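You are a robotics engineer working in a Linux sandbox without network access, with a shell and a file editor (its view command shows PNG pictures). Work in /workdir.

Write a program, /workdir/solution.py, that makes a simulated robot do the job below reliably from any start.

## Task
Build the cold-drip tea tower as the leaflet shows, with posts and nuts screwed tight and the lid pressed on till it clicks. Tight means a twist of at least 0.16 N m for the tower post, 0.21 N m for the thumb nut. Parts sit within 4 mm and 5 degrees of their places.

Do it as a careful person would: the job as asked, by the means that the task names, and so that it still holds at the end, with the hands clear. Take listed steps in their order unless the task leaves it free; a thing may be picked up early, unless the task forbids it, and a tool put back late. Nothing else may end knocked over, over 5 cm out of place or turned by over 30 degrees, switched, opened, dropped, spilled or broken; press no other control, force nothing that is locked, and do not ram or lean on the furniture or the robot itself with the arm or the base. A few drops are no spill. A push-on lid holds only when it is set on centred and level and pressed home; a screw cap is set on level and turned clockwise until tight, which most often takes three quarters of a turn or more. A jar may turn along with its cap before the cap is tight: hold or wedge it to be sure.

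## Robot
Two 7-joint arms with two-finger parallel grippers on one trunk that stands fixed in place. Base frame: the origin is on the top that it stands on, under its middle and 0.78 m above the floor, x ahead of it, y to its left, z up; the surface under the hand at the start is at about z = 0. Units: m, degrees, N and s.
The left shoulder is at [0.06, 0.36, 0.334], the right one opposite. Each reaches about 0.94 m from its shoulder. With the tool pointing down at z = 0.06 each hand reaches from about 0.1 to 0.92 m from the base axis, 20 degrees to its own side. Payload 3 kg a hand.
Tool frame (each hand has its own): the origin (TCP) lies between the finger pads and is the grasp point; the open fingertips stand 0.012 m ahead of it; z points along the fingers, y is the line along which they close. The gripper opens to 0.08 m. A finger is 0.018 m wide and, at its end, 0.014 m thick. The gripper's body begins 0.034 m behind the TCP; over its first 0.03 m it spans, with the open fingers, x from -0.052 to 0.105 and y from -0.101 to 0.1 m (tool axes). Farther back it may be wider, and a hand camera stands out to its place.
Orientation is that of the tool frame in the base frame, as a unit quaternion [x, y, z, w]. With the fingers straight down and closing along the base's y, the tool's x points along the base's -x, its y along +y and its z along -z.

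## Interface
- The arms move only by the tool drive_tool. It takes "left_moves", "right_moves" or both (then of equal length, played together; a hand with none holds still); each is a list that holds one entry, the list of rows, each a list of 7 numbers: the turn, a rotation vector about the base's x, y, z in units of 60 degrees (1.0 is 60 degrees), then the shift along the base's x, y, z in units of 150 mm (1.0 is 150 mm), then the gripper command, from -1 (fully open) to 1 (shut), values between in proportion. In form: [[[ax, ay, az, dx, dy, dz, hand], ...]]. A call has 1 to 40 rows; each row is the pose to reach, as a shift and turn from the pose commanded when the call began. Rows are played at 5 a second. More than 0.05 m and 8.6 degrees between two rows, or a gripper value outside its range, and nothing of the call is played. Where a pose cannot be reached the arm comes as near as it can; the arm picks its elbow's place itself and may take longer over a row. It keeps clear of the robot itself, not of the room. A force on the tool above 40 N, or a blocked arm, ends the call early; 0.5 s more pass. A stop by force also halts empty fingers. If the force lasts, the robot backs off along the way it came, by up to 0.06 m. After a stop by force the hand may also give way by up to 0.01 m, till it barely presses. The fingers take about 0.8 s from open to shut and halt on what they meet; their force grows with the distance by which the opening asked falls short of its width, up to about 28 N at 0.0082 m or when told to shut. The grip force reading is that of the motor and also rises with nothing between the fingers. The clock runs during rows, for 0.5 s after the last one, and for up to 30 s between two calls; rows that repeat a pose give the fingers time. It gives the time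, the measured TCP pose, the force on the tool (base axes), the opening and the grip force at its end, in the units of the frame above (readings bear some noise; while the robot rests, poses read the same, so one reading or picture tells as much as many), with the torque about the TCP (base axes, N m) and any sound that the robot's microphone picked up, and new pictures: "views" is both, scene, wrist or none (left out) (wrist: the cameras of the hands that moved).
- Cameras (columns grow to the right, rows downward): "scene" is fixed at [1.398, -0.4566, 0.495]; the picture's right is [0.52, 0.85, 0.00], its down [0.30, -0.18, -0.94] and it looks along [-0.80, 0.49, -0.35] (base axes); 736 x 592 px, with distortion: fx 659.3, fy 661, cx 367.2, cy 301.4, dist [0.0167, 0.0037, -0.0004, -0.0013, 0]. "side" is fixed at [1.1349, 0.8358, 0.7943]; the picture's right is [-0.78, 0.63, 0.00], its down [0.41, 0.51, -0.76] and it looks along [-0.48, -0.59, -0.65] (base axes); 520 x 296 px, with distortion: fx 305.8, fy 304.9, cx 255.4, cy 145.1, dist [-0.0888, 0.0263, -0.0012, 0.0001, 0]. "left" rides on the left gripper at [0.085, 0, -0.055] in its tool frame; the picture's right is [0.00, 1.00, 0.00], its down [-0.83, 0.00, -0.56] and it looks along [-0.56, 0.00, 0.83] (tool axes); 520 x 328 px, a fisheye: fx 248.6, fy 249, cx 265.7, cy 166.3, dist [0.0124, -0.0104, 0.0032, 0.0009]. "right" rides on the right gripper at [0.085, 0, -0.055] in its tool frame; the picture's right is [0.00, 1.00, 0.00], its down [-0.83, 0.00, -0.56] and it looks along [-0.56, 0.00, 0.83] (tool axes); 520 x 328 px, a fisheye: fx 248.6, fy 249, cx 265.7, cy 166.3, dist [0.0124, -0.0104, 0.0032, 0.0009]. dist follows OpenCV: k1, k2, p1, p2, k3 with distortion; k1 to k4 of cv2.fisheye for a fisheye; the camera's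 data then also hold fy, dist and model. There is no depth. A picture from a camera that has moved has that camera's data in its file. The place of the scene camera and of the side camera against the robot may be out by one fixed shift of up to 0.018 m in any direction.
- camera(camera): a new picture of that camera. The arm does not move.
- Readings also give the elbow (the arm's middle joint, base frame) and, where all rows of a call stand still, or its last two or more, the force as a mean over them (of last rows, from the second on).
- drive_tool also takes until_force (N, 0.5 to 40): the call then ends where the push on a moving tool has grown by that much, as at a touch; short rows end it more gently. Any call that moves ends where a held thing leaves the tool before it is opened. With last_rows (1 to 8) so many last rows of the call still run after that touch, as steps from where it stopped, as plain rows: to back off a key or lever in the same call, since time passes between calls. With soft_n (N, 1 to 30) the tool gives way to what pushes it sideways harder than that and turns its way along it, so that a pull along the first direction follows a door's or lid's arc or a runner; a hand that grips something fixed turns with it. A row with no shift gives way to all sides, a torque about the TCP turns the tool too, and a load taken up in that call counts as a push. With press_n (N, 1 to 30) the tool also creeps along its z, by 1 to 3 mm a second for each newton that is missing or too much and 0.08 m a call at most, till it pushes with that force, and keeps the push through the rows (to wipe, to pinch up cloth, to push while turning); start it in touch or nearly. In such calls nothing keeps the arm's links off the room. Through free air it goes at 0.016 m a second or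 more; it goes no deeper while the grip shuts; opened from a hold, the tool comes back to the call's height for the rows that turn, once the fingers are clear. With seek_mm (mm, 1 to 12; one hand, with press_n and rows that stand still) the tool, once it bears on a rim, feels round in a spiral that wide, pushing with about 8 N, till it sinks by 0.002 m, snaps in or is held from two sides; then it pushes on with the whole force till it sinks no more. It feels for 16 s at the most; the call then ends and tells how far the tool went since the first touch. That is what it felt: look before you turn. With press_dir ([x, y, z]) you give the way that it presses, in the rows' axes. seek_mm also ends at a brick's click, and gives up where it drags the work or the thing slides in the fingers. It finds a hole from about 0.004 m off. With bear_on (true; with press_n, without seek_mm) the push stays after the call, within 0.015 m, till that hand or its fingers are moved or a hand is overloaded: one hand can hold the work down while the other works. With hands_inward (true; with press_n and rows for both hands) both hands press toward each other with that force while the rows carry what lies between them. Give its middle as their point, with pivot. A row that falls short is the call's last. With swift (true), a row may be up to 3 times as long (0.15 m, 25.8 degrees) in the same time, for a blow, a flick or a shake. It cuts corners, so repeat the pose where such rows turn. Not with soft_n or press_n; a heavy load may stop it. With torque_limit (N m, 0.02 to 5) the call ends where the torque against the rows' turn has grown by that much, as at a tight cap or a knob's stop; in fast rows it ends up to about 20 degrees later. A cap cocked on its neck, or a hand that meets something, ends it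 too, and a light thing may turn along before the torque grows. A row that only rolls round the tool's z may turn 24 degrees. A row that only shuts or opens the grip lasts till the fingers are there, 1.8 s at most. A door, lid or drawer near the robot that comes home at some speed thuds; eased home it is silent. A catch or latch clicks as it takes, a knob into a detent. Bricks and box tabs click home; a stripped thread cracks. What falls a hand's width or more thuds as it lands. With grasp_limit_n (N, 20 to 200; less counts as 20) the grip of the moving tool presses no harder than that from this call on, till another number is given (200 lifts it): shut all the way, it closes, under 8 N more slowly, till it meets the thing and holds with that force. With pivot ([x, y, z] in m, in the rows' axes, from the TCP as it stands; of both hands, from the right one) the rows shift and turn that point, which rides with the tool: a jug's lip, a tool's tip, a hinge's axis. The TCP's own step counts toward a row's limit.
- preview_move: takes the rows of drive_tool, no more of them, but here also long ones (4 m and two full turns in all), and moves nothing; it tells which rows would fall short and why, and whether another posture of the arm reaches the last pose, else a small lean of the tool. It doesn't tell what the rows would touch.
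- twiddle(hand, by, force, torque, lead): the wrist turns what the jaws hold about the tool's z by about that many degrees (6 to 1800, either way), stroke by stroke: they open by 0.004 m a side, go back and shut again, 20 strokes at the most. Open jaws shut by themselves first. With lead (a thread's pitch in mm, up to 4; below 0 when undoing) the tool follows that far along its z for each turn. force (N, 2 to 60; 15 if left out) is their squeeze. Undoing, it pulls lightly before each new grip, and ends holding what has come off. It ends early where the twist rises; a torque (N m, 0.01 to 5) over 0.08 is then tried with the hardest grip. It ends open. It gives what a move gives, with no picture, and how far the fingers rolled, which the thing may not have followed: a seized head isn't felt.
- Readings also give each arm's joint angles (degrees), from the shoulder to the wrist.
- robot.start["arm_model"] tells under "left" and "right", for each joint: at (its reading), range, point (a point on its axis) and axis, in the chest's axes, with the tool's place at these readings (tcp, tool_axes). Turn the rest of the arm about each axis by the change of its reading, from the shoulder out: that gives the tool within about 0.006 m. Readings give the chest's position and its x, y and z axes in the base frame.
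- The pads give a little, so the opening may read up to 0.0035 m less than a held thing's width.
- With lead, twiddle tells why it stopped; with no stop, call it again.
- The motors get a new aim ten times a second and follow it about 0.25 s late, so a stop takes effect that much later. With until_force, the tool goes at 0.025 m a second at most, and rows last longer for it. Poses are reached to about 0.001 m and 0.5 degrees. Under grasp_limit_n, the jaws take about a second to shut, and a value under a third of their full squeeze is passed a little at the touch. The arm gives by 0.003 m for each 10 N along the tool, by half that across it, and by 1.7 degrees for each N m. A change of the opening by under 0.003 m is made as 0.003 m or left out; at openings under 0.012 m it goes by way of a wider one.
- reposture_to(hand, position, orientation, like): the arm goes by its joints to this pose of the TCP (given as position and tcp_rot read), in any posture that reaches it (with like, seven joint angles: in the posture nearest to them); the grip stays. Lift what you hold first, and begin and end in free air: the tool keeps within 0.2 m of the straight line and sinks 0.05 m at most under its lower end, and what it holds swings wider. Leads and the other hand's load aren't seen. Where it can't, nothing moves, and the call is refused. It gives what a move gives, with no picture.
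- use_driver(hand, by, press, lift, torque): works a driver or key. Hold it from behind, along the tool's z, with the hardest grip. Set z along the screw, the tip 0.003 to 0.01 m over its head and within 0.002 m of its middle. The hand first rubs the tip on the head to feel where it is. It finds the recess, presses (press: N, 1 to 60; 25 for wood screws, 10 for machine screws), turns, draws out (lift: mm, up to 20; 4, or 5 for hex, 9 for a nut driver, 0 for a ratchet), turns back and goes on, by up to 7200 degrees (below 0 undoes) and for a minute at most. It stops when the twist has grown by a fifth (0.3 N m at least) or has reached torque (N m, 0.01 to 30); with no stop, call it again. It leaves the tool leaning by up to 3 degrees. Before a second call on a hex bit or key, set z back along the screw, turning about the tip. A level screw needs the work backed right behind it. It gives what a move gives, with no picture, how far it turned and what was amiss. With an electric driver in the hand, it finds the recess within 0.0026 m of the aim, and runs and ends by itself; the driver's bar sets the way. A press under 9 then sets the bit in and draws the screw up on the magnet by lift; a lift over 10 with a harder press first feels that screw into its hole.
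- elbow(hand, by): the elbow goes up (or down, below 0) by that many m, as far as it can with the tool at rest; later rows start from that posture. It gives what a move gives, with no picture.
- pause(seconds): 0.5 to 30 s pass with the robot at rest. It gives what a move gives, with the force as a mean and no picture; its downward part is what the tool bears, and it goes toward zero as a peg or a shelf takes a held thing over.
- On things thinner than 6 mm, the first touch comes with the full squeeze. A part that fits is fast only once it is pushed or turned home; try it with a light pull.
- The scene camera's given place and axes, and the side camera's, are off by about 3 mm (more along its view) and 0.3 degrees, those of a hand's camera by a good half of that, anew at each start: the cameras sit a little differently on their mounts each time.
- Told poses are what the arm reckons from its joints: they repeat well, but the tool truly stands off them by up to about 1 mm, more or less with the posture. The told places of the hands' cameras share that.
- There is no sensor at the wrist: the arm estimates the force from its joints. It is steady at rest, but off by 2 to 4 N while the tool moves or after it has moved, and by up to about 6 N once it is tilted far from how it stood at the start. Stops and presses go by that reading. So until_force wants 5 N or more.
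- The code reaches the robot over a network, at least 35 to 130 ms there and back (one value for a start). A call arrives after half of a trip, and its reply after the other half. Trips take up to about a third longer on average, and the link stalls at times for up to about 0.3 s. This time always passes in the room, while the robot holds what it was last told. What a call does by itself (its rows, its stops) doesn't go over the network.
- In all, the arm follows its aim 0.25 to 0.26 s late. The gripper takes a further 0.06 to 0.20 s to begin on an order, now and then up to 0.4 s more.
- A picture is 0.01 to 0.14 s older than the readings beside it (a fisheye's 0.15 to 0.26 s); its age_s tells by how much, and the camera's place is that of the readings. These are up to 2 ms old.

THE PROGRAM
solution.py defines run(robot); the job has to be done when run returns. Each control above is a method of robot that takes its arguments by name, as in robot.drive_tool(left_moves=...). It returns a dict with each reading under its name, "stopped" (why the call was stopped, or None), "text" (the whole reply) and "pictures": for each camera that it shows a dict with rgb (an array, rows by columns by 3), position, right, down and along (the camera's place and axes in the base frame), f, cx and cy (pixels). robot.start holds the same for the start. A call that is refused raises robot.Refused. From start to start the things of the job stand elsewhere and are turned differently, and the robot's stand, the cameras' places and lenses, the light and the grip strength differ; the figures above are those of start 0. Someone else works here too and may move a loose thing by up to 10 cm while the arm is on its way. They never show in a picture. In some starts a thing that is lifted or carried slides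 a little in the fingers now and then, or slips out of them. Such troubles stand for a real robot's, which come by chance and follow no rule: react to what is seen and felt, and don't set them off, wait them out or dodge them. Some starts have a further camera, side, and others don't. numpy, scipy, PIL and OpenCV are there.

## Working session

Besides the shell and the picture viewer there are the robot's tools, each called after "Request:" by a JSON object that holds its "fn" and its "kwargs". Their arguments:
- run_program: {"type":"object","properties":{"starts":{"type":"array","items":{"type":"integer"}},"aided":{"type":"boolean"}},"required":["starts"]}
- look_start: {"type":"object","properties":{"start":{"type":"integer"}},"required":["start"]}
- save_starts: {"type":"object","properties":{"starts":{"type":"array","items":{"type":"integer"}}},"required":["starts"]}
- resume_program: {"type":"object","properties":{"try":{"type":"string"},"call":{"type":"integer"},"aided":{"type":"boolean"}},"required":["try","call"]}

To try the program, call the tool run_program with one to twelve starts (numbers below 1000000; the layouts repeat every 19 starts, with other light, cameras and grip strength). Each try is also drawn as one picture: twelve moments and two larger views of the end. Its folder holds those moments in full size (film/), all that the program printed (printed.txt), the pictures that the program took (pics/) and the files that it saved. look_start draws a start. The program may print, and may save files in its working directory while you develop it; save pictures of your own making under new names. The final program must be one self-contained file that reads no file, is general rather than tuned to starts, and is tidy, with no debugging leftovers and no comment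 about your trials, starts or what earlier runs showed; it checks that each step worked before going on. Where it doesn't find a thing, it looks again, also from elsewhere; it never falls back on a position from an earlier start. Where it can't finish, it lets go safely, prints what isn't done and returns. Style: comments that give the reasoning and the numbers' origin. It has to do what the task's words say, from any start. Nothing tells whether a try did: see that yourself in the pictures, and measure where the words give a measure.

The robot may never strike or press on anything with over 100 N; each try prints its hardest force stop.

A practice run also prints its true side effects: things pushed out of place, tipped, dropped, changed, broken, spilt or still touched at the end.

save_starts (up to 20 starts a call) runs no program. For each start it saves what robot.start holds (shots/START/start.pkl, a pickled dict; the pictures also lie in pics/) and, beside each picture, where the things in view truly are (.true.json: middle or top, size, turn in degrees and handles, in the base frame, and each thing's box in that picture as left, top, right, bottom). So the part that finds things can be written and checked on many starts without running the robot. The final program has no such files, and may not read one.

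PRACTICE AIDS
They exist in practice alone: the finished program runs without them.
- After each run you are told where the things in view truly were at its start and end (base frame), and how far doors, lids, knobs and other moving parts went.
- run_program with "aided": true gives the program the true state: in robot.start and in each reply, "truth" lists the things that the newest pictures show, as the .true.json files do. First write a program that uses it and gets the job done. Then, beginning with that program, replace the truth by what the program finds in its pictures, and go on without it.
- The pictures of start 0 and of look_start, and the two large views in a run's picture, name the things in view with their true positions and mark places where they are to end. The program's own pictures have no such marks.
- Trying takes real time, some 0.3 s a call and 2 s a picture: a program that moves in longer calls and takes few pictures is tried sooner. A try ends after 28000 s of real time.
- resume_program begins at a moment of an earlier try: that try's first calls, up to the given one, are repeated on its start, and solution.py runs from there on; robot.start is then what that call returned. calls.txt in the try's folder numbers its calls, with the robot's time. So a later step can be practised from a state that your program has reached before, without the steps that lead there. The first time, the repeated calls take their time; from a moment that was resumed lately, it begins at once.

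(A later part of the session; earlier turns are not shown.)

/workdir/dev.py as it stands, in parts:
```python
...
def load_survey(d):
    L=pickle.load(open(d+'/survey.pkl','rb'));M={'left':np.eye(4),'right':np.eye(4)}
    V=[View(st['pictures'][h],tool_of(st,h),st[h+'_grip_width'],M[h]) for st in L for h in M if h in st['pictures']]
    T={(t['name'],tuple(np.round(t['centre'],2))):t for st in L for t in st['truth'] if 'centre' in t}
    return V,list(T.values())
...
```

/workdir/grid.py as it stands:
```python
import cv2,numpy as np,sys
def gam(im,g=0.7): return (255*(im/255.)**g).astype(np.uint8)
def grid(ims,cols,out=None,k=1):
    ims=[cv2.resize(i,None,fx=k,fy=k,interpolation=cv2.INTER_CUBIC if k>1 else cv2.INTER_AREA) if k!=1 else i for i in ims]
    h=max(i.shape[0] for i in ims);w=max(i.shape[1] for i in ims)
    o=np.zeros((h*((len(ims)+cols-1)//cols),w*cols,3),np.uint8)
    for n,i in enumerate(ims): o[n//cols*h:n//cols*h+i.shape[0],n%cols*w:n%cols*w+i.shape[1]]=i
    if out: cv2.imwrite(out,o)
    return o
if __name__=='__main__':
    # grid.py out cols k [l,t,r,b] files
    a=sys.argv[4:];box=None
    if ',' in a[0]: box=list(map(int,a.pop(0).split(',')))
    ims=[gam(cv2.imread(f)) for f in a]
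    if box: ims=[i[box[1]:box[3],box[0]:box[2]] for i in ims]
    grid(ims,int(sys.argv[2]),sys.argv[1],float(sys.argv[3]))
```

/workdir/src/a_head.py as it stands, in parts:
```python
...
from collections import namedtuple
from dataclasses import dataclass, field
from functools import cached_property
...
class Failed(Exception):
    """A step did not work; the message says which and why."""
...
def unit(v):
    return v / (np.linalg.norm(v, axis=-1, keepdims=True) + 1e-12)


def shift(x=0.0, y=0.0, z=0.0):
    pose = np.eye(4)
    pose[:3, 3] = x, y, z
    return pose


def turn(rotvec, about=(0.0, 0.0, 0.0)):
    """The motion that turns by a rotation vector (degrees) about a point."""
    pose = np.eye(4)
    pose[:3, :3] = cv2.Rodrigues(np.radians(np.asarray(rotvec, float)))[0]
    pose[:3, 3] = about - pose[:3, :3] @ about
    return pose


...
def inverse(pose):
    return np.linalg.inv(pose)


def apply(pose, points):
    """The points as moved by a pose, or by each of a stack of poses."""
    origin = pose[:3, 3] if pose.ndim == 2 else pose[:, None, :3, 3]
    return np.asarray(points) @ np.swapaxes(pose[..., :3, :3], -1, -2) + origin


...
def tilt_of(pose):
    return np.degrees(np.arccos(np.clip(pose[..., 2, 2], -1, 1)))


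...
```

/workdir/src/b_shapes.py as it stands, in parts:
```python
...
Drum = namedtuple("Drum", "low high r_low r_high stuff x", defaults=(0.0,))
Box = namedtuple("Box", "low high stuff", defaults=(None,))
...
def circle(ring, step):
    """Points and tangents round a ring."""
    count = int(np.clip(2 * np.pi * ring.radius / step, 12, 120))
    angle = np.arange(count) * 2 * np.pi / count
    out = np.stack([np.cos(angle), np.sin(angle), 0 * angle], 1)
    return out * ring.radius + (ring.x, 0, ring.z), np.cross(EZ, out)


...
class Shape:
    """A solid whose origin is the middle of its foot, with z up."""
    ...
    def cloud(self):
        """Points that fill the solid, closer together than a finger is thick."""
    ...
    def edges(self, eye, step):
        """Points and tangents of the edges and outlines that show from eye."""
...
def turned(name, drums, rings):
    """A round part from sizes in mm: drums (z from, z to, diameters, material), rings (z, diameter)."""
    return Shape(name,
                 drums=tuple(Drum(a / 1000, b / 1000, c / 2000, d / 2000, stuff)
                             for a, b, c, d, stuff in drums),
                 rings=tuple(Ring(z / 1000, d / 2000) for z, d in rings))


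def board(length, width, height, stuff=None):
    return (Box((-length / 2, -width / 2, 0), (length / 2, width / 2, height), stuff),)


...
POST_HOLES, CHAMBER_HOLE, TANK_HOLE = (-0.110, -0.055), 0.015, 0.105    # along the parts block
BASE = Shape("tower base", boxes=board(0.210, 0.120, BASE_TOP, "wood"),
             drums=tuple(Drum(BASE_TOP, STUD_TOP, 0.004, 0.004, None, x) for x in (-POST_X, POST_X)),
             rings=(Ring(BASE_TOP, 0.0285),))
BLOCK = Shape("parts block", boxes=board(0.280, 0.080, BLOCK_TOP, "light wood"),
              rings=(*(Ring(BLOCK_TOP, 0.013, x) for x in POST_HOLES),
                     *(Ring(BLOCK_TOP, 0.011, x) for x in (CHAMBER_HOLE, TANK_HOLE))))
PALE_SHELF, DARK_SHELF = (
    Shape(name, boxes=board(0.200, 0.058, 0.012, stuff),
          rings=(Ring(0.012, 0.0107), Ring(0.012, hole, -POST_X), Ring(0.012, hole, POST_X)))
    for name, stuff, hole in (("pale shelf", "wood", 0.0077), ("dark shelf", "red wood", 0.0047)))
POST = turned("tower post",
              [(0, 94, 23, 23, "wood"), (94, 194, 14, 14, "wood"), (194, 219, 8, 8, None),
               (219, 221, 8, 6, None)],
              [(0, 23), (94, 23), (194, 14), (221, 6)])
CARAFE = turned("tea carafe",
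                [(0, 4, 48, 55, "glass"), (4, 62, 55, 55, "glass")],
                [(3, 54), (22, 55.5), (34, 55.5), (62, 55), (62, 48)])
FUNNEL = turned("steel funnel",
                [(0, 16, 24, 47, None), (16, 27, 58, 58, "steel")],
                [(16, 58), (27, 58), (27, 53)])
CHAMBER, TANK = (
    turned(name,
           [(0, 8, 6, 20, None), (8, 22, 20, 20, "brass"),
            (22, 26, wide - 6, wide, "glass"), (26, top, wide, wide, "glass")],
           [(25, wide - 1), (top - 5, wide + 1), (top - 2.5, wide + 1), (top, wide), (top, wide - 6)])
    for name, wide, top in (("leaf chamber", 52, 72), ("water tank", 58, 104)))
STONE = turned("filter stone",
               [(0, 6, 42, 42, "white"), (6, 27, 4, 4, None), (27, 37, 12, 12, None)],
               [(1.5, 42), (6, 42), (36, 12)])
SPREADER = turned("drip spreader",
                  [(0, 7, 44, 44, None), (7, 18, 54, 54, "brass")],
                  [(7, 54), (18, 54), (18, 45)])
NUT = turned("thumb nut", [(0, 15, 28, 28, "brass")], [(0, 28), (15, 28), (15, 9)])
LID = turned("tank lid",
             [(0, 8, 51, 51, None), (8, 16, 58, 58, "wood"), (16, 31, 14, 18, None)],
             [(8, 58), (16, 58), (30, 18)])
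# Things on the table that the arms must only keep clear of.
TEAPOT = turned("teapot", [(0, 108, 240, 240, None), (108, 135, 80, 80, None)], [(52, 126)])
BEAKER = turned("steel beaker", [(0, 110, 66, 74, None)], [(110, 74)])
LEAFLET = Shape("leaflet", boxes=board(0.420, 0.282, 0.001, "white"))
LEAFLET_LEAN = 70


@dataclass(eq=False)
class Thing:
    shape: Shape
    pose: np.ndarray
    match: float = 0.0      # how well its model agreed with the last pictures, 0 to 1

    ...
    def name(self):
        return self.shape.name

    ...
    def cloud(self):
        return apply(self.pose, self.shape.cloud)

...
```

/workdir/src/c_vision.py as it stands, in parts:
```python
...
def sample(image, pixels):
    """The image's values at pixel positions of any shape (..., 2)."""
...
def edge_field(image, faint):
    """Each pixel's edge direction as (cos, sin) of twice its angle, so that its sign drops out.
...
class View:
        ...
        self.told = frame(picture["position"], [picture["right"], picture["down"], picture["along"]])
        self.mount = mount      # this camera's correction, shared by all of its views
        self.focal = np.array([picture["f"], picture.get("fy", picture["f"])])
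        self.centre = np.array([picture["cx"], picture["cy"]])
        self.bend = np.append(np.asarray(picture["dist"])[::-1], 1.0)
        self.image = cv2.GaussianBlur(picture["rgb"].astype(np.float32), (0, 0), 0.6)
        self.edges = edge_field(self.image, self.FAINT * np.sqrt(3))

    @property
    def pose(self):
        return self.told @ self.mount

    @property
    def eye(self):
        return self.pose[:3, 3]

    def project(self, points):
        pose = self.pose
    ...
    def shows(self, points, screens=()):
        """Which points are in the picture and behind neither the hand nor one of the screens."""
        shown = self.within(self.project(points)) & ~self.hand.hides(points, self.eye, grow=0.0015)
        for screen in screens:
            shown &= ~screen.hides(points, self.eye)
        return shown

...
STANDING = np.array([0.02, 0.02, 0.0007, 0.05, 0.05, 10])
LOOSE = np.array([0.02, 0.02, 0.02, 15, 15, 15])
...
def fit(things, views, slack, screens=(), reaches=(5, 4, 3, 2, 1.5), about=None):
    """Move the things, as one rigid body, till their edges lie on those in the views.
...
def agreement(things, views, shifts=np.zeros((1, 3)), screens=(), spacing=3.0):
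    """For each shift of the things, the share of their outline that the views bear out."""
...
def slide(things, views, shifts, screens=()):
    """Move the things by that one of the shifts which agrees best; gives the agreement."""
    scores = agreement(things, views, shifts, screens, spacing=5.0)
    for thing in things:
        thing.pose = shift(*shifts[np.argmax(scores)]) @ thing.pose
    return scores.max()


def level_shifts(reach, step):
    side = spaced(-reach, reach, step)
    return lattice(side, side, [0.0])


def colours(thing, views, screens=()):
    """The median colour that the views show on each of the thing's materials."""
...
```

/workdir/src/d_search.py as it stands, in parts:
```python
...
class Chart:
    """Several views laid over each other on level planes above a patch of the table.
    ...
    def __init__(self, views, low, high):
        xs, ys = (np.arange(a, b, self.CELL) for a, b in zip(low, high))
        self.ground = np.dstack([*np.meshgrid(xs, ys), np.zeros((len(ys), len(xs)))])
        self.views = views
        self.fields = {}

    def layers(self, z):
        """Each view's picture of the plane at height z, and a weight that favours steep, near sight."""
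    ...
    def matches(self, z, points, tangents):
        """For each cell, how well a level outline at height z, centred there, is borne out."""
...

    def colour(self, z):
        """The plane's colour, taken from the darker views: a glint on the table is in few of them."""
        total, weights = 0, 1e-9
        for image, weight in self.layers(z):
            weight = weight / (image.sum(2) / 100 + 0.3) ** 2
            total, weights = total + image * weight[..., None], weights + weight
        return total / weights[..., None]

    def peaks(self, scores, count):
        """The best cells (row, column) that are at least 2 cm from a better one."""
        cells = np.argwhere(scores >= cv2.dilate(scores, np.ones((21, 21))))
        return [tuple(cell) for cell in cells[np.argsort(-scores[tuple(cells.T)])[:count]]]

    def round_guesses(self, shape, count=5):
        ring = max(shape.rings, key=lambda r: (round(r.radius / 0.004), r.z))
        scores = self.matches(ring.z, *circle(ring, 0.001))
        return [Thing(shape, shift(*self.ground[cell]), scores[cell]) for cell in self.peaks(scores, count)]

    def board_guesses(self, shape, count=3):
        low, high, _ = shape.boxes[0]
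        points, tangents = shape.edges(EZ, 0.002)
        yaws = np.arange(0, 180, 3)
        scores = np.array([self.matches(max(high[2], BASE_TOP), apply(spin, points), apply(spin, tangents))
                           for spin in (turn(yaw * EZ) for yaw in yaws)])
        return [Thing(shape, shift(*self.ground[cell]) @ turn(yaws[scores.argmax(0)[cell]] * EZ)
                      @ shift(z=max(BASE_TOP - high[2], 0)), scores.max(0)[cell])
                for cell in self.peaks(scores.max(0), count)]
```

View /workdir/v/a.png

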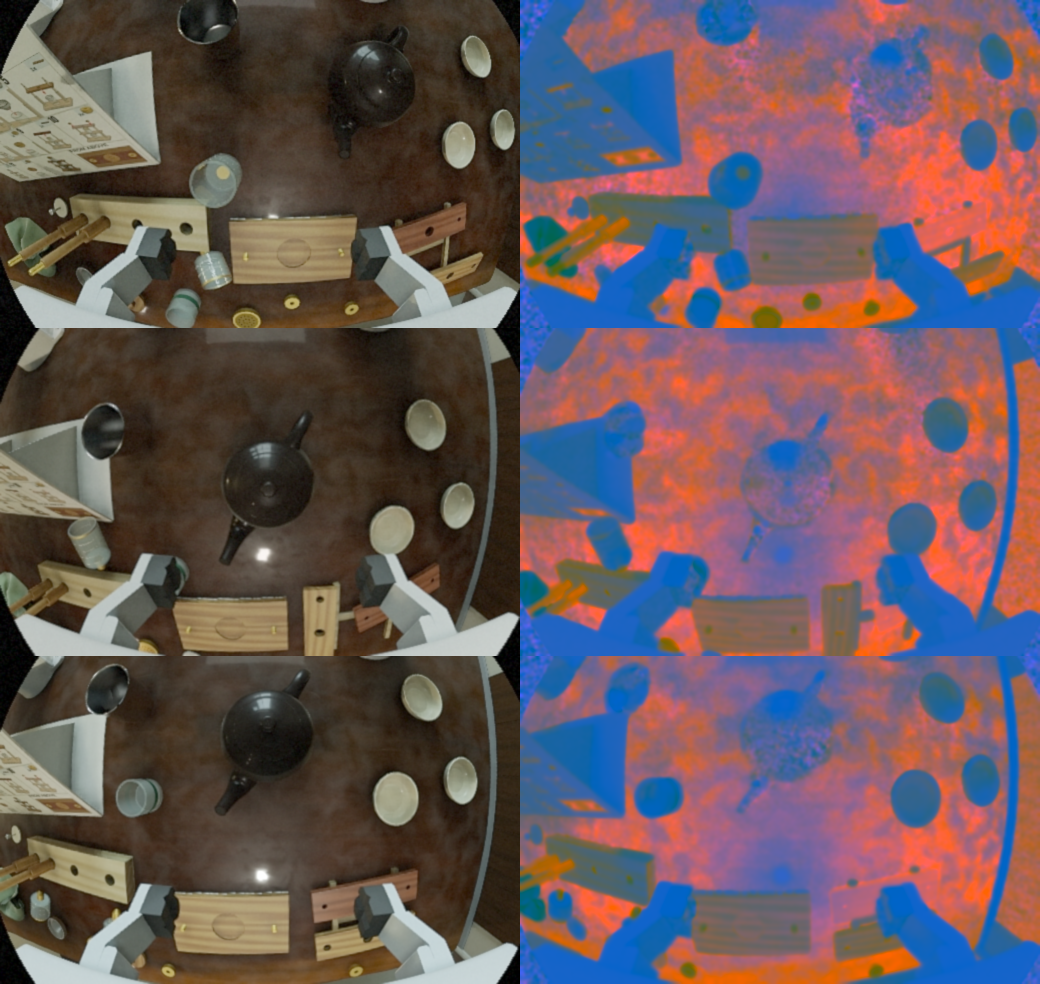

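```bash
cd /workdir && cat > t.py <<'E'
from dev import *
for d in sorted(glob.glob('runs/003*')):
    V,T=load_survey(d)
    print([(t['name'],t['centre'],t['size'],t['yaw']) for t in T if t['name'] in('steel beaker','teapot') or 'leaflet' in t['name'] or 'teapot' in t['name']])
    tp=[t for t in T if 'teapot' in t['name']][0]['centre']
    c=Chart(V,(tp[0]-.16,tp[1]-.32),(tp[0]+.02,tp[1]-.12))
    r=sorted(((c.matches(z,*circle(Ring(z,r),.001)).max(),z,r) for z in np.arange(.08,.14,.004) for r in np.arange(.03,.05,.001)),reverse=True)
    print(np.array(r[:2]).ravel())
E
python t.py
```

```text
[('teapot lid', [0.297, 0.331, 0.116], [0.077, 0.077, 0.036], 150.0), ('leaflet', [0.344, -0.212, 0.133], [0.42, 0.193, 0.265], 96.0)]
[0.5692 0.1    0.038  0.5525 0.104  0.037 ]
[('teapot lid', [0.247, 0.181, 0.116], [0.077, 0.077, 0.036], 150.0), ('leaflet', [0.263, -0.356, 0.133], [0.42, 0.193, 0.265], 101.0)]
[0.3997 0.108  0.034  0.3597 0.108  0.031 ]
[('leaflet', [0.374, -0.311, 0.133], [0.42, 0.193, 0.265], 90.0), ('steel beaker', [0.322, -0.04, 0.053], [0.077, 0.075, 0.105], 90.0), ('teapot lid', [0.397, 0.182, 0.116], [0.077, 0.077, 0.036], 150.0)]
[0.5506 0.1    0.036  0.5426 0.104  0.036 ]
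[('teapot lid', [0.247, 0.181, 0.116], [0.077, 0.077, 0.036], 150.0), ('leaflet', [0.219, -0.318, 0.133], [0.42, 0.193, 0.265], 92.0)]
[0.2917 0.108  0.034  0.2851 0.108  0.03  ]
[('teapot lid', [0.297, 0.181, 0.116], [0.077, 0.077, 0.036], 150.0), ('leaflet', [0.309, -0.324, 0.133], [0.42, 0.193, 0.265], 88.0)]
[0.4626 0.1    0.038  0.4327 0.1    0.037 ]
[('teapot lid', [0.397, 0.281, 0.116], [0.077, 0.077, 0.036], 150.0), ('leaflet', [0.378, -0.209, 0.133], [0.42, 0.193, 0.265], 87.0), ('dark teapot', [0.4, 0.28, 0.053], [0.227, 0.126, 0.107], 150.0)]
[0.4797 0.1    0.039  0.4666 0.104  0.038 ]
```

```bash
cd /workdir && python - <<'E'
s=open('src/d_search.py').read()
i=s.index('    def colour(self, z):')
s=s[:i]+'''    def colour(self, z):
        """The plane's colour, taken from the darker views: a glint on the table is in few of them."""
        total, weights = 0, 1e-9
        for image, weight in self.layers(z):
            weight = weight / (image.sum(2) / 100 + 0.3) ** 2
            total, weights = total + image * weight[..., None], weights + weight
        return total / weights[..., None]

    @cached_property
    def low_colour(self):
        return cv2.GaussianBlur(self.colour(0.025), (0, 0), 3)

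    def peaks(self, scores, count):
        """The best cells (row, column) that are at least 2 cm from a better one."""
        cells = np.argwhere(scores >= cv2.dilate(scores, np.ones((21, 21))))
        return [tuple(cell) for cell in cells[np.argsort(-scores[tuple(cells.T)])[:count]]]

    def guesses(self, shape, poses, count):
        """The likeliest places for a thing that lies in one of the poses, shifted along the table."""
        best, which = -np.inf, 0
        for index, pose in enumerate(poses):
            points, tangents = shape.edges(apply(inverse(pose), EZ), 0.002)
            points, tangents = apply(pose, points), unit((tangents @ pose[:3, :3].T)[:, :2])
            layer = np.round(points[:, 2] / 0.02)
            score = sum(np.mean(part) * self.matches(points[part, 2].mean(), points[part], tangents[part])
                        for part in (layer == k for k in np.unique(layer)) if np.mean(part) > 0.1)
            best, which = np.maximum(best, score), np.where(score > best, index, which)
        if tilt_of(poses[0]) > 1:       # from above, a toppled thing shows few edges but much colour
            best = best * (0.3 + np.max([likeness(self.low_colour, stuff) for stuff in shape.patches], 0))
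        return [Thing(shape, shift(*self.ground[cell]) @ poses[which[cell]]) for cell in self.peaks(best, count)]

    def teapot(self):
        """The teapot hardly shows an edge against the table, but it is the one big patch that is darker."""
        grey = self.colour(0.07)[..., 0]
        usual = np.median(grey[grey > 0])
        dark = np.where(grey > 0, np.clip(1 - grey / usual, 0, 0.6), 0)
        scores = cv2.GaussianBlur(dark, (0, 0), 15) - cv2.GaussianBlur(dark, (0, 0), 45)
        place = shift(*self.ground[self.peaks(scores, 1)[0]])
        spout = np.outer([-0.11, -0.095, -0.08, 0.08, 0.095, 0.11], EX)
        return Thing(TEAPOT, max(
            (place @ turn(yaw * EZ) for yaw in range(0, 180, 5)),
            key=lambda pose: sample(dark, (apply(pose, spout) - self.ground[0, 0])[:, :2] / self.CELL).sum()))


def resting(shape, tilt, yaws):
    """Poses of a thing that touches the table at that tilt, with its middle over the origin."""
    pose = turn(tilt * EY) @ shift(z=-shape.height / 2)
    pose = shift(z=-apply(pose, shape.cloud)[:, 2].min()) @ pose
    return [turn(yaw * EZ) @ pose for yaw in yaws]


def freedom(thing):
    """How a thing on the table may be off: shelves lean on their rest, toppled things on anything."""
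    return LOOSE if thing.shape in SHELVES or tilt_of(thing.pose) > 1 else STANDING


def nearest_views(thing, views, count=6):
    corners = thing.cloud()[::len(thing.shape.cloud) // 12]
    return sorted(views, key=lambda v: -v.shows(corners).mean() / np.linalg.norm(v.eye - thing.middle))[:count]


def judge(thing, views, screens=()):
    """Rate the thing's pose by its edges, and by its colours, which can halve the rating."""
    tints = [likeness(colour, stuff) for stuff, colour in colours(thing, views, screens).items()]
    thing.match = agreement([thing], views, screens=screens)[0] * (1 + np.mean(tints or [1])) / 2
    return thing


def settle(guess, views):
    """Fit a guess from the chart to the pictures and rate it."""
    views = nearest_views(guess, views)
    slack = freedom(guess)
    fit([guess], views, slack, reaches=(7, 6, 5, 4, 3, 3, 2, 1.5) if slack is LOOSE else (4, 3, 2))
    return judge(guess, views)


def overlap(a, b):
    """Whether two guesses claim the same spot of the table."""
    plans = sorted((thing.cloud()[:, :2] for thing in (a, b)), key=len)
    return np.mean(cKDTree(plans[1]).query(plans[0])[0] < 0.006) > 0.5


def choose(guesses, wanted, known):
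    """Give each wanted shape its best guess, the surest first, on a spot that is still free."""
    wanted, chosen = list(wanted), []
    for guess in sorted(guesses, key=lambda g: -g.match):
        rivals = [thing for thing in (*known, *chosen)
                  if not (thing.shape is BLOCK and guess.shape in BLOCK_SEATS)]
        if guess.match > SEEN and guess.shape in wanted and not any(overlap(guess, r) for r in rivals):
            wanted.remove(guess.shape)
            chosen.append(guess)
    return chosen


def search(chart, wanted, known):
    """Find things of the wanted shapes: on the table, in the parts block, or toppled."""
    def settled(guesses):
        return [settle(guess, chart.views) for guess in guesses]

    shapes = list(dict.fromkeys(wanted))
    guesses = []
    for shape in shapes:
        poses = resting(shape, LEAFLET_LEAN * (shape is LEAFLET), [0] if shape.is_round else range(-90, 90, 3))
        if shape in SHELVES:    # they lie on the table, on a 12 mm rest, or between the two
            poses = shift(z=0.008) @ poses
        guesses += settled(chart.guesses(shape, poses, 5 if shape.is_round else 3))
    for block in [thing for thing in (*known, *choose(guesses, [BLOCK], known)) if thing.shape is BLOCK]:
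        guesses += settled(Thing(shape, block.pose @ turn(yaw * EZ) @ seat)
                           for shape in shapes for seat in BLOCK_SEATS.get(shape, ()) for yaw in (0, 180))
    sure = [thing.shape for thing in choose(guesses, wanted, known) if thing.match > 1.5 * SEEN]
    for shape in shapes:
        if shape in VESSELS or sure.count(shape) < wanted.count(shape):
            for tilt in TOPPLED.get(shape, ()):
                guesses += settled(chart.guesses(shape, resting(shape, tilt, range(0, 360, 10)), 3))
    return choose(guesses, wanted, known)
'''
open('src/d_search.py','w').write(s)
s=open('src/c_vision.py').read()
s+='''

# Each material's log(red / green) and log(blue / green) in the hand cameras, and the
# difference that counts as half a match: about twice what light and colour cast make.
TINTS = {"wood": ((0.28, -0.70), (0.20, 0.40)), "red wood": ((0.54, -0.50), (0.22, 0.35)),
         "light wood": ((0.10, -0.46), (0.20, 0.30)), "brass": ((0.20, -1.20), (0.25, 0.60)),
         "glass": ((-0.08, -0.22), (0.20, 0.30)), "steel": ((0.0, -0.22), (0.25, 0.35)),
         "white": ((0.02, -0.22), (0.20, 0.30))}
SEEN = 0.22     # the least agreement for a thing to count as seen; clutter gives about 0.1


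def likeness(colour, stuff):
    middle, spread = TINTS[stuff]
    tint = np.log((colour[..., ::2] + 2) / (colour[..., 1:2] + 2))
    return 1 / (1 + (((tint - middle) / spread) ** 2).sum(-1) ** 2)
'''
open('src/c_vision.py','w').write(s)
s=open('src/b_shapes.py').read()
i=s.index('TEAPOT =');j=s.index('LEAFLET_LEAN')
s=s[:i]+'''TEAPOT = Shape("teapot", drums=(Drum(0, 0.108, 0.066, 0.066, None), Drum(0.108, 0.135, 0.04, 0.015, None)),
               boxes=(Box((-0.13, -0.015, 0.02), (0.13, 0.015, 0.108)),))
BEAKER = turned("steel beaker", [(0, 104, 54, 75, "steel")], [(104, 75)])
LEAFLET = Shape("leaflet", boxes=board(0.282, 0.420, 0.001, "white"))
'''+s[j:]
s=s.replace('LEAFLET_LEAN = 70\n','''LEAFLET_LEAN = 70

SHELVES, VESSELS = (PALE_SHELF, DARK_SHELF), (CHAMBER, TANK)
BLOCK_SEATS = {POST: [shift(x, 0, 0.004) for x in POST_HOLES],
               CHAMBER: [shift(CHAMBER_HOLE, 0, 0.012)], TANK: [shift(TANK_HOLE, 0, 0.008)]}
# Tilts at which a part comes to rest: a vessel lies on its nozzle, on a neighbour, or flat.
TOPPLED = {CHAMBER: (46, 70, 90), TANK: (46, 70, 90), POST: (90,), CARAFE: (90,)}
''')
open('src/b_shapes.py','w').write(s)
E
cat >> dev.py <<'E'
def report(found,T):
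    o=[]
    for th in found:
        c=[t for t in T if th.name in t['name']]
        t=min(c,key=lambda t:np.linalg.norm(t['centre']-th.middle)) if c else None
        e='?' if t is None else ','.join('%d'%round(x) for x in (th.middle-t['centre'])*1000)+(' T%d/%d'%(tilt_of(th.pose),t['tilt']) if max(t['tilt'],tilt_of(th.pose))>1 else '')
        o.append(f"{th.name.split()[-1][:4]} {th.match*100:.0f} [{e}]")
    return '; '.join(o)
E
cat > t.py <<'E'
from dev import *
import sys
W=[BASE,BLOCK,POST,POST,CARAFE,FUNNEL,PALE_SHELF,CHAMBER,STONE,SPREADER,DARK_SHELF,NUT,NUT,TANK,LID,LEAFLET,BEAKER]
def go(d):
    V,T=load_survey(d);t=time.time()
    c=Chart(V,(.12,-.62),(.95,.76))
    f=search(c,W,[])+[c.teapot()]
    return f"{d} {len(f)} {time.time()-t:.0f}s "+report(f,T)
from multiprocessing import Pool
cv2.setNumThreads(1)
for r in Pool(2).imap(go,sorted(glob.glob('runs/003*'))): print(r)
E
OMP_NUM_THREADS=1 OPENBLAS_NUM_THREADS=1 python t.py
```

```text
runs/003_start19 18 41s shel 84 [-1,-3,-1 T16/17]; spre 82 [-1,-3,0]; base 80 [-2,-3,0]; shel 78 [-1,-3,-1]; cara 73 [-1,-3,1]; nut 72 [-1,-3,-1]; tank 72 [-2,-2,1]; funn 72 [0,-2,0]; nut 71 [-2,-3,-1]; lid 69 [-1,-3,0]; ston 64 [1,-2,-1]; bloc 60 [0,-2,-1]; post 48 [1,-2,-1]; post 44 [0,-1,-1]; leaf 39 [52,-21,3 T70/0]; cham 32 [-359,-473,2 T49/46]; beak 25 [?]; teap 0 [-45,59,-48]
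runs/003_start20 17 41s shel 85 [1,2,3 T2/0]; lid 78 [-1,-1,0]; funn 77 [-1,-1,0]; ston 76 [0,0,0]; nut 76 [1,-1,0]; base 74 [0,-1,1]; shel 73 [1,0,3 T18/17]; nut 71 [1,-1,0]; spre 70 [-1,0,1]; cara 64 [0,0,1]; bloc 64 [-1,0,2]; post 49 [0,0,1]; cham 45 [0,0,2]; post 41 [-1,-1,0]; beak 37 [?]; tank 33 [-307,-399,4 T67/90]; teap 0 [35,-25,-49]
runs/003_start23 18 41s shel 85 [-2,1,-2 T12/13]; spre 82 [-5,-2,0]; shel 79 [-3,1,0 T6/6]; ston 77 [-3,0,-2]; base 76 [-3,1,-2]; nut 72 [-2,1,-2]; bloc 69 [-4,-2,1]; cara 67 [-4,-2,0]; funn 66 [-2,-2,-1]; lid 65 [-4,-2,-1]; nut 58 [-3,-1,-1]; tank 57 [-5,-2,-1 T66/67]; post 54 [-3,0,0]; leaf 52 [44,1,1 T69/0]; post 50 [-3,0,0]; beak 32 [-4,0,-1]; cham 28 [-467,-346,-2 T67/46]; teap 0 [-193,-512,-48]
runs/003_start27 17 42s shel 87 [-2,-1,0]; spre 83 [0,0,1]; shel 83 [-2,-1,0 T1/0]; cara 80 [-1,-1,0]; base 80 [-1,-1,0]; funn 79 [-1,-1,1]; cham 78 [0,-1,1]; nut 77 [-1,-1,0]; ston 77 [-1,-1,1]; nut 73 [-2,-1,-1]; bloc 68 [0,-1,1]; lid 61 [0,-1,-1]; tank 51 [-2,-1,0 T89/90]; post 50 [0,-1,1]; beak 40 [?]; post 37 [0,-1,1]; teap 0 [33,-11,-48]
runs/003_start31 17 41s shel 88 [-2,-1,-1]; spre 83 [0,-2,0]; base 82 [-2,-1,-1]; ston 78 [1,-1,-1]; bloc 77 [1,-1,0]; shel 76 [-2,-1,-1]; cara 72 [1,-2,0]; nut 72 [-2,-1,-1]; nut 64 [0,-2,-1]; funn 64 [1,-2,0]; post 48 [1,-1,-1]; post 48 [0,-1,-1]; tank 39 [-399,-316,-6 T100/75]; lid 33 [0,-2,-1]; beak 28 [?]; cham 28 [-291,869,2 T68/90]; teap 0 [25,-35,-49]
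runs/003_start32 18 42s spre 86 [-2,0,1]; shel 82 [0,-2,-1 T7/7]; base 76 [-1,-2,0]; ston 75 [-4,-3,0]; shel 74 [0,-2,0 T15/15]; nut 72 [-2,-2,-1]; cara 70 [-3,-2,1]; cham 69 [-3,-2,1]; lid 69 [-4,-2,0]; funn 66 [-3,-3,0]; nut 64 [-3,-1,0]; bloc 61 [-4,-2,2]; tank 54 [-3,-1,2]; post 48 [-4,-2,2]; post 48 [-4,-2,2]; beak 32 [?]; leaf 27 [-10,2,0 T69/0]; teap 0 [20,-42,15]
```

```bash
cd /workdir && cat > t2.py <<'E'
from dev import *
ims=[]
for d in ['runs/003_start19','runs/003_start23','runs/003_start31']:
    V,T=load_survey(d)
    c=Chart(V,(.12,-.62),(.95,.76))
    a=gam(c.colour(.07),.5)[...,::-1].copy();b=(likeness(c.low_colour,'glass')*np.clip(c.low_colour[...,1]/60,0,1)*255).astype(np.uint8)[...,None].repeat(3,2)
    for t in T:
        if t['name'] in('teapot lid','leaf chamber','water tank'):
            for i in (a,b): cv2.circle(i,tuple(((np.array(t['centre'][:2])-(.12,-.62))/.002).astype(int).tolist()),2,(0,0,255),-1)
    ims+=[a,b]
grid(ims,6,'v/a.png',.6)
E
python t2.py
```

```text
(no output)
```

View /workdir/v/a.png

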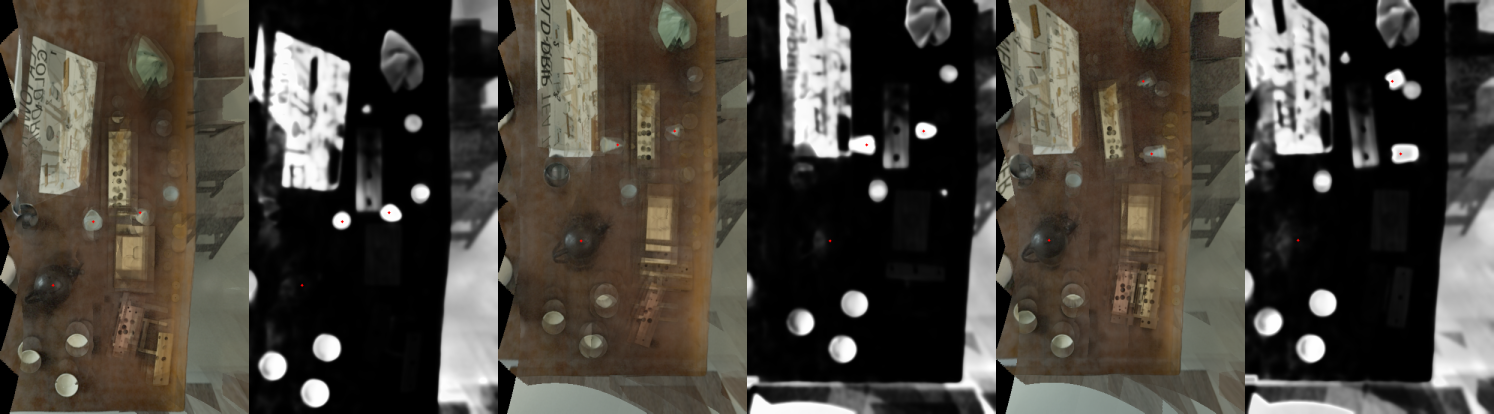

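```bash
cd /workdir && python - <<'E'
s=open('src/d_search.py').read()
i=s.index('    @cached_property\n    def low_colour');j=s.index('def resting(')
s=s[:i]+'''    def best(self, poses, scores, count):
        """The likeliest of the poses shifted along the table, given a chart of scores for each; 2 cm apart."""
        top, which = -np.inf, 0
        for index, score in enumerate(scores):
            top, which = np.maximum(top, score), np.where(score > top, index, which)
        rows, columns = np.nonzero(top >= cv2.dilate(top, np.ones((21, 21))))
        return [shift(*self.ground[rows[k], columns[k]]) @ poses[which[rows[k], columns[k]]]
                for k in np.argsort(-top[rows, columns])[:count]]

    def by_edges(self, shape, poses, count):
        """Where the edges that a shape shows from above are borne out, layer by layer."""
        def score(pose):
            points, tangents = shape.edges(apply(inverse(pose), EZ), 0.002)
            points, tangents = apply(pose, points), unit((tangents @ pose[:3, :3].T)[:, :2])
            layer = np.round(points[:, 2] / 0.008)
            return sum(np.mean(part) * self.matches(points[part, 2].mean(), points[part], tangents[part])
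                       for part in (layer == k for k in np.unique(layer)) if np.mean(part) > 0.1)
        return self.best(poses, map(score, poses), count)

    def by_patch(self, image, footprint, yaws, count):
        """Where an image of the table is brighter on a footprint than in the 2.4 cm around it."""
        def score(pose):
            cells = np.round(apply(pose, footprint)[:, :2] / self.CELL).astype(int)
            half = np.abs(cells).max() + 15
            inside = np.zeros((2 * half + 1, 2 * half + 1), np.float32)
            inside[cells[:, 1] + half, cells[:, 0] + half] = 1
            inside = cv2.morphologyEx(inside, cv2.MORPH_CLOSE, np.ones((7, 7)))
            around = cv2.dilate(inside, cv2.getStructuringElement(cv2.MORPH_ELLIPSE, (25, 25))) - inside
            return cv2.filter2D(image.astype(np.float32), -1, inside / inside.sum() - around / around.sum())
        poses = [turn(yaw * EZ) for yaw in yaws]
        return self.best(poses, map(score, poses), count)

    def paleness(self, z):
        """1 on paper and glass, 0 on wood."""
        colour = cv2.GaussianBlur(self.colour(z), (0, 0), 2)
        return likeness(colour, "glass") * np.clip(colour[..., 1] / 50, 0, 1)

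    def darkness(self, z):
        red = self.colour(z)[..., 0]
        usual = cv2.medianBlur(red.astype(np.uint8), 151)
        return np.where(red > 0, np.clip(1 - red / (usual + 1e-3), 0, 0.5), 0)


'''+s[j:]
s=s.replace('''    return LOOSE if thing.shape in SHELVES or tilt_of(thing.pose) > 1 else STANDING''','''    toppled = thing.shape.is_round and tilt_of(thing.pose) > 1
    return LOOSE if toppled or thing.shape in SHELVES else STANDING''')
i=s.index('def search(')
s=s[:i]+'''def scenery(chart):
    """The leaflet and the teapot. Neither has telling edges, but they are the big pale and the big dark patch."""
    depth = 2 * np.ptp(LEAFLET.cloud[:, 0]) * np.cos(np.radians(LEAFLET_LEAN))      # it stands like a tent
    footprint = LEAFLET.cloud * (depth / np.ptp(LEAFLET.cloud[:, 0]), 1, 1)
    place, = chart.by_patch(chart.paleness(0), footprint, range(-90, 90, 5), 1)
    leaflet = Thing(LEAFLET, place @ shift(depth / 4) @ resting(LEAFLET, LEAFLET_LEAN, [0])[0])
    place, = chart.by_patch(chart.darkness(0.06), TEAPOT.cloud, range(0, 180, 10), 1)
    return [settle(leaflet, chart.views), Thing(TEAPOT, place)]


def upright_guesses(chart, shape):
    poses = resting(shape, 0, [0] if shape.is_round else range(0, 180, 4))
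    if shape in SHELVES:        # they lie on the table, on a 12 mm rest, or between the two
        poses = shift(z=0.008) @ poses
    return [Thing(shape, pose) for pose in chart.by_edges(shape, poses, 6 if shape.is_round else 3)]


def toppled_guesses(chart, shape, sure):
    """A lying post shows long edges; lying glass shows few, so every pale patch is tried in every pose."""
    if shape is POST:
        places = chart.by_edges(POST, resting(POST, 90, range(0, 360, 5)), 5)
        return [Thing(POST, pose) for pose in places]
    guesses = []
    for place in chart.by_patch(chart.paleness(0.025), CARAFE.cloud, [0], 10) if shape in TOPPLED else ():
        spot = Thing(CARAFE, place)
        if not any(overlap(spot, thing) for thing in sure):
            views = nearest_views(spot, chart.views, 4)
            for tilt in TOPPLED[shape]:
                tried = [Thing(shape, place @ pose) for pose in resting(shape, tilt, range(0, 360, 15))]
                guesses += sorted(tried, key=lambda t: -slide([t], views, level_shifts(0.021, 0.003)))[:2]
    return guesses


def search(chart, wanted, known):
    """Find things of the wanted shapes: on the table, in the parts block, or toppled."""
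    shapes = list(dict.fromkeys(wanted))
    guesses = [settle(guess, chart.views) for shape in shapes for guess in upright_guesses(chart, shape)]
    for block in [thing for thing in (*known, *choose(guesses, [BLOCK], known)) if thing.shape is BLOCK]:
        guesses += [settle(Thing(shape, block.pose @ turn(yaw * EZ) @ seat), chart.views)
                    for shape in shapes for seat in BLOCK_SEATS.get(shape, ()) for yaw in (0, 180)]
    sure = [thing for thing in choose(guesses, wanted, known) if thing.match > 2 * SEEN]
    for shape in shapes:
        if sum(thing.shape is shape for thing in sure) < wanted.count(shape):
            guesses += [settle(guess, chart.views) for guess in toppled_guesses(chart, shape, known + sure)]
    return choose(guesses, wanted, known)
'''
open('src/d_search.py','w').write(s)
s=open('src/b_shapes.py').read()
s=s.replace(" POST: (90,), CARAFE"," CARAFE")
open('src/b_shapes.py','w').write(s)
E
sed -i 's/,LEAFLET,BEAKER/,BEAKER/; s/f=search(c,W,\[\])+\[c.teapot()\]/k=scenery(c);f=search(c,W,k)+k/; s/report(f,T)/report([x for x in f if x.match<.6 or x.shape in VESSELS or x in k],T)/' t.py; OMP_NUM_THREADS=1 OPENBLAS_NUM_THREADS=1 python t.py
```

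```text
runs/003_start19 18 26s tank 72 [-2,-2,1]; cham 56 [-1,-2,1 T45/46]; post 47 [1,-2,-1]; post 44 [0,-1,-1]; beak 25 [?]; leaf 24 [41,9,0 T70/0]; teap 0 [-35,59,-48]
runs/003_start20 18 28s post 49 [0,0,1]; tank 48 [1,0,1 T91/90]; cham 45 [0,0,2]; post 41 [-1,-1,0]; beak 37 [?]; leaf 30 [17,1076,-1 T70/0]; teap 0 [31,-17,-48]
runs/003_start23 18 35s nut 58 [-3,-1,-1]; tank 58 [-5,-2,-1 T67/67]; post 54 [-3,0,1]; post 50 [-3,0,1]; cham 47 [-4,-2,2 T46/46]; beak 32 [-4,0,-1]; leaf 0 [623,817,0 T69/0]; teap 0 [333,-606,-49]
runs/003_start27 18 27s cham 78 [0,-1,1]; tank 50 [-214,558,4 T48/90]; post 49 [0,-1,1]; beak 40 [?]; post 38 [0,-1,1]; leaf -0 [633,824,-1 T70/0]; teap 0 [25,25,-49]
runs/003_start31 18 37s cham 60 [2,-2,-1 T91/90]; tank 51 [2,-1,0 T74/75]; post 48 [1,-1,-1]; post 48 [0,-1,-1]; lid 33 [0,-2,-1]; beak 28 [?]; leaf 2 [639,887,0 T70/0]; teap 0 [23,-35,-48]
runs/003_start32 18 16s cham 70 [-4,-2,2]; tank 54 [-3,-1,2]; post 48 [-4,-2,2]; post 48 [-4,-2,2]; beak 32 [?]; leaf 1 [617,741,0 T70/0]; teap 0 [16,-36,15]
```

```bash
cd /workdir && cat > t2.py <<'E'
from dev import *
ims=[]
for d in ['runs/003_start19','runs/003_start23','runs/003_start27']:
    V,T=load_survey(d)
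    c=Chart(V,(.12,-.62),(.95,.76))
    col=cv2.GaussianBlur(c.colour(0),(0,0),2)
    a=(c.darkness(.06)*500).astype(np.uint8)[...,None].repeat(3,2);b=(np.log((col[...,0]+2)/(col[...,1]+2))*400).clip(0,255).astype(np.uint8)[...,None].repeat(3,2)
    ims+=[a,b]
    tp=[t for t in T if 'teapot' in t['name']][0]['centre']
    c=Chart(V,(tp[0]-.0,tp[1]+.12),(tp[0]+.16,tp[1]+.26))
    r=sorted(((c.matches(z,*circle(Ring(z,r),.001)).max(),z,r) for z in np.arange(.02,.06,.004) for r in np.arange(.028,.05,.001)),reverse=True)
    print(np.array(r[:2]).ravel(),np.percentile(col[100:600,50:330].reshape(-1,3),[10,30,50],axis=0).ravel())
grid(ims,6,'v/a.png',.5)
E
python t2.py
```

```text
[0.9179 0.028  0.043  0.9163 0.032  0.043 ] [14.1382  7.949   3.6461 22.7488 13.8479  7.3793 30.5985 19.6089 10.8754]
[0.9321 0.028  0.043  0.9154 0.028  0.044 ] [13.9588  8.5597  4.6659 20.4582 12.7994  7.174  26.1448 16.5431  9.5917]
[0.9283 0.032  0.043  0.9171 0.032  0.042 ] [20.7797 11.8297  5.7596 29.3223 17.0969  9.0134 37.5177 22.1292 12.136 ]
```

View /workdir/v/a.png

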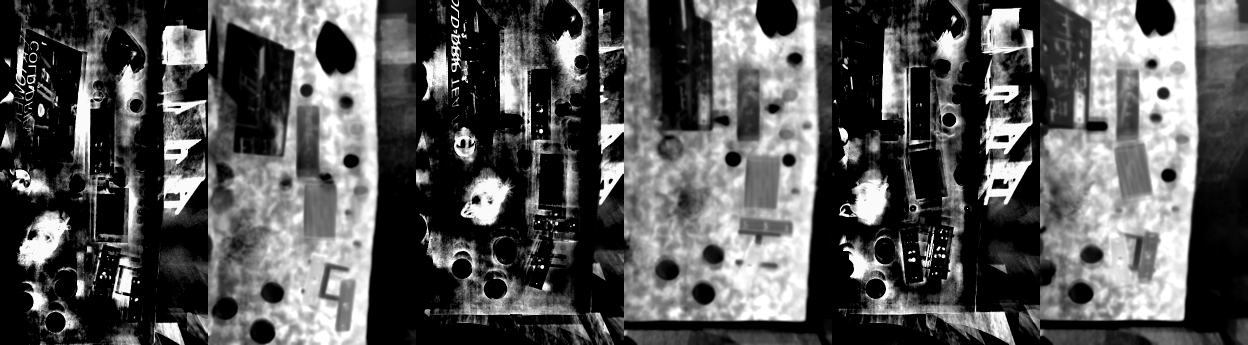

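```bash
cd /workdir && python - <<'E'
s=open('src/d_search.py').read()
i=s.index('    def paleness');j=s.index('def resting(')
s=s[:i]+'''    @cached_property
    def bare(self):
        """True where the table itself shows: it is redder than all but the dark shelf."""
        colour = self.colour(0) + 2
        return colour[..., 0] > 1.3 * colour[..., 1]

    @cached_property
    def table(self):
        """1 within the table's rim."""
        solid = cv2.morphologyEx(self.bare.astype(np.uint8), cv2.MORPH_OPEN, np.ones((5, 5)))
        rims = cv2.findContours(solid, cv2.RETR_EXTERNAL, cv2.CHAIN_APPROX_SIMPLE)[0]
        if not rims:
            raise Failed("the table is not to be seen")
        return cv2.fillConvexPoly(0 * solid, cv2.convexHull(max(rims, key=cv2.contourArea)), 1)

    def paleness(self, z):
        """1 on paper and glass, 0 on wood."""
        colour = self.colour(z)
        return likeness(colour, "glass") * np.clip(colour[..., 1] / 50, 0, 1) * self.table

    def blackness(self, z):
        """1 where the table's brown is missing; red less blue is not changed by a white glint."""
        red, _, blue = np.moveaxis(self.colour(z), 2, 0)
        brown = (red - blue) / np.median((red - blue)[self.bare])
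        return np.clip(1.5 - 2 * brown, 0, 1) * (red > 0) * self.table


'''+s[j:]
s=s.replace('''            total, weights = total + image * weight[..., None], weights + weight
        return total / weights[..., None]
''','''            total, weights = total + image * weight[..., None], weights + weight
        return cv2.GaussianBlur(total / weights[..., None], (0, 0), 2)
''')
s=s.replace("np.nonzero(top >= cv2.dilate(top, np.ones((21, 21))))","np.nonzero((top >= cv2.dilate(top, np.ones((21, 21)))) * self.table)")
s=s.replace("(1 + np.mean(tints or [1])) / 2","(1 + np.prod(tints)) / 2")
open('src/d_search.py','w').write(s)
s=open('src/b_shapes.py').read()
s=s.replace('LEAFLET = Shape','BOWL = turned("tea bowl", [(0, 31, 50, 86, "white")], [(30, 86)])\nLEAFLET = Shape')
open('src/b_shapes.py','w').write(s)
E
sed -i 's/,BEAKER/,BEAKER,BOWL,BOWL,BOWL/' t.py; OMP_NUM_THREADS=1 OPENBLAS_NUM_THREADS=1 python t.py
```

```text
multiprocessing.pool.RemoteTraceback: 
"""
Traceback (most recent call last):
  File "/workdir/t.py", line 7, in go
    k=scenery(c);f=search(c,W,k)+k
  File "/workdir/src/d_search.py", line 172, in scenery
    place, = chart.by_patch(chart.darkness(0.06), TEAPOT.cloud, range(0, 180, 10), 1)
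                            ^^^^^^^^^^^^^^
AttributeError: 'Chart' object has no attribute 'darkness'. Did you mean: 'blackness'?
"""

The above exception was the direct cause of the following exception:

Traceback (most recent call last):
  File "/workdir/t.py", line 11, in <module>
    for r in Pool(2).imap(go,sorted(glob.glob('runs/003*'))): print(r)
             ~~~~~~~~~~~~^^^^^^^^^^^^^^^^^^^^^^^^^^^^^^^^^^^
AttributeError: 'Chart' object has no attribute 'darkness'
```

```bash
cd /workdir && sed -i 's/chart.darkness/chart.blackness/' src/d_search.py; sed -i '2i import os;os.environ["OMP_NUM_THREADS"]=os.environ["OPENBLAS_NUM_THREADS"]="1"' dev.py; python t.py
```

```text
runs/003_start19 21 29s tank 72 [-2,-2,1]; cham 56 [-1,-2,1 T45/46]; post 47 [1,-2,-1]; post 44 [0,-1,-1]; beak 25 [?]; leaf 13 [-27,3,0 T70/0]; teap 0 [-1,-7,-48]
runs/003_start20 19 27s post 49 [0,0,1]; tank 47 [1,0,1 T91/90]; cham 45 [0,0,2]; post 41 [-1,-1,0]; leaf 9 [66,15,0 T69/0]; teap 0 [5,29,-48]
runs/003_start23 21 27s nut 58 [-3,-1,-1]; tank 58 [-5,-2,-1 T67/67]; post 54 [-3,0,1]; post 50 [-3,0,1]; cham 47 [-4,-2,2 T46/46]; beak 32 [-4,0,-1]; leaf 12 [26,8,0 T69/0]; teap 0 [-3,4,-48]
runs/003_start27 21 33s post 49 [0,-1,1]; tank 45 [-2,-1,0 T89/90]; beak 40 [?]; post 38 [0,-1,1]; cham 23 [-266,874,0]; leaf 3 [393,-229,0 T69/0]; teap 0 [5,13,-48]
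runs/003_start31 21 30s cham 60 [2,-2,-1 T91/90]; tank 51 [2,-1,0 T74/75]; post 48 [1,-1,-1]; post 48 [0,-1,-1]; lid 33 [0,-2,-1]; beak 28 [?]; leaf 3 [50,24,0 T69/0]; teap 0 [-7,7,-48]
runs/003_start32 21 17s cham 70 [-4,-2,2]; tank 54 [-3,-1,2]; post 48 [-4,-2,2]; post 48 [-4,-2,2]; beak 26 [?]; leaf 12 [24,61,0 T69/0]; teap 0 [-10,8,15]
```

```bash
cd /workdir && python - <<'E'
s=open('src/d_search.py').read()
i=s.index('    def paleness');j=s.index('    def blackness')
s=s[:i]+s[j:]
s=s.replace("chart.paleness(0.025)","paleness(chart.colour(0.025))")
i=s.index('def scenery');j=s.index('def upright_guesses')
s=s[:i]+'''def scenery(chart):
    """The leaflet, by the outline of its paper, and the teapot, which hardly shows an edge, by its colour."""
    paper = Chart([view.paper() for view in chart.views], *chart.corners)
    places = paper.by_edges(LEAFLET, resting(LEAFLET, LEAFLET_LEAN, range(-60, 61, 2)), 6, chart.table)
    leaflet = max((settle(Thing(LEAFLET, pose), paper.views) for pose in places), key=lambda t: t.match)
    place, = chart.by_patch(chart.blackness(0.06), TEAPOT.cloud, range(0, 180, 10), 1)
    return [leaflet, Thing(TEAPOT, place)]


'''+s[j:]
s=s.replace("        self.views = views\n","        self.views, self.corners = views, (low, high)\n")
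s=s.replace("def best(self, poses, scores, count):","def best(self, poses, scores, count, area):").replace("* self.table)\n        return [shift","* area)\n        return [shift")
s=s.replace("def by_edges(self, shape, poses, count):","def by_edges(self, shape, poses, count, area):").replace("""> 0.1)
        return self.best(poses, map(score, poses), count)""","""> 0.1)
        return self.best(poses, map(score, poses), count, area)""").replace("map(score, poses), count)","map(score, poses), count, self.table)")
s=s.replace("6 if shape.is_round else 3)","6 if shape.is_round else 3, chart.table)").replace("range(0, 360, 5)), 5)","range(0, 360, 5)), 5, chart.table)")
s=s.replace("""    slack = freedom(guess)
    fit([guess], views, slack, reaches=(7, 6, 5, 4, 3, 3, 2, 1.5) if slack is LOOSE else (4, 3, 2))""","""    rough = guess.shape in SHELVES or tilt_of(guess.pose) > 1
    fit([guess], views, freedom(guess), reaches=(9, 7, 6, 5, 4, 3, 2, 1.5) if rough else (4, 3, 2))""")
open('src/d_search.py','w').write(s)
s=open('src/c_vision.py').read()
s+='''

def paleness(colour):
    """1 on paper and glass, 0 on wood."""
    return likeness(colour, "glass") * np.clip(colour[..., 1] / 50, 0, 1)
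'''
s=s.replace('''    @property
    def pose(self):''','''    def paper(self):
        """This view in black and white: white where it is pale, with the print wiped off."""
        view = copy(self)
        pale = cv2.morphologyEx((paleness(self.image) > 0.3).astype(np.float32), cv2.MORPH_CLOSE, np.ones((9, 9)))
        view.image = np.dstack([100 * cv2.GaussianBlur(pale, (0, 0), 1)] * 3)
        view.edges = edge_field(view.image, self.FAINT * np.sqrt(3))
        return view

    @property
    def pose(self):''')
open('src/c_vision.py','w').write(s)
s=open('src/a_head.py').read()
s=s.replace("from dataclasses","from copy import copy\nfrom dataclasses")
open('src/a_head.py','w').write(s)
E
python t.py
```

```text
runs/003_start19 20 33s tank 72 [-2,-2,1]; cham 55 [-1,-2,1 T45/46]; post 47 [1,-2,-1]; post 44 [0,-1,-1]; beak 25 [?]; leaf 32 [404,99,-1 T70/0]; teap 0 [-1,-7,-48]
runs/003_start20 18 29s post 49 [0,0,1]; tank 47 [1,0,1 T91/90]; cham 45 [0,0,2]; post 41 [-1,-1,0]; beak 28 [?]; leaf 6 [363,34,0 T70/0]; teap 0 [5,29,-48]
runs/003_start23 21 32s nut 58 [-3,-1,-1]; tank 57 [-5,-2,-1 T66/67]; post 54 [-3,0,1]; post 50 [-3,0,1]; cham 46 [-4,-2,2 T46/46]; beak 32 [-4,0,-1]; leaf 24 [-11,0,0 T69/0]; teap 0 [-3,4,-48]
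runs/003_start27 21 30s cham 78 [0,-1,1]; post 49 [0,-1,1]; beak 40 [?]; post 38 [0,-1,1]; tank 33 [-262,437,1 T104/90]; leaf 8 [175,4,-1 T70/0]; teap 0 [5,13,-48]
runs/003_start31 18 35s cham 60 [2,-2,-1 T91/90]; tank 51 [2,-1,0 T74/75]; post 48 [1,-1,-1]; post 48 [0,-1,-1]; beak 28 [?]; leaf 28 [441,162,0 T70/0]; teap 0 [-7,7,-48]
runs/003_start32 21 20s cham 70 [-4,-2,2]; tank 54 [-3,-1,2]; post 48 [-4,-2,2]; post 48 [-4,-2,2]; beak 26 [?]; leaf 17 [-11,-5,-1 T69/0]; teap 0 [-10,8,15]
```

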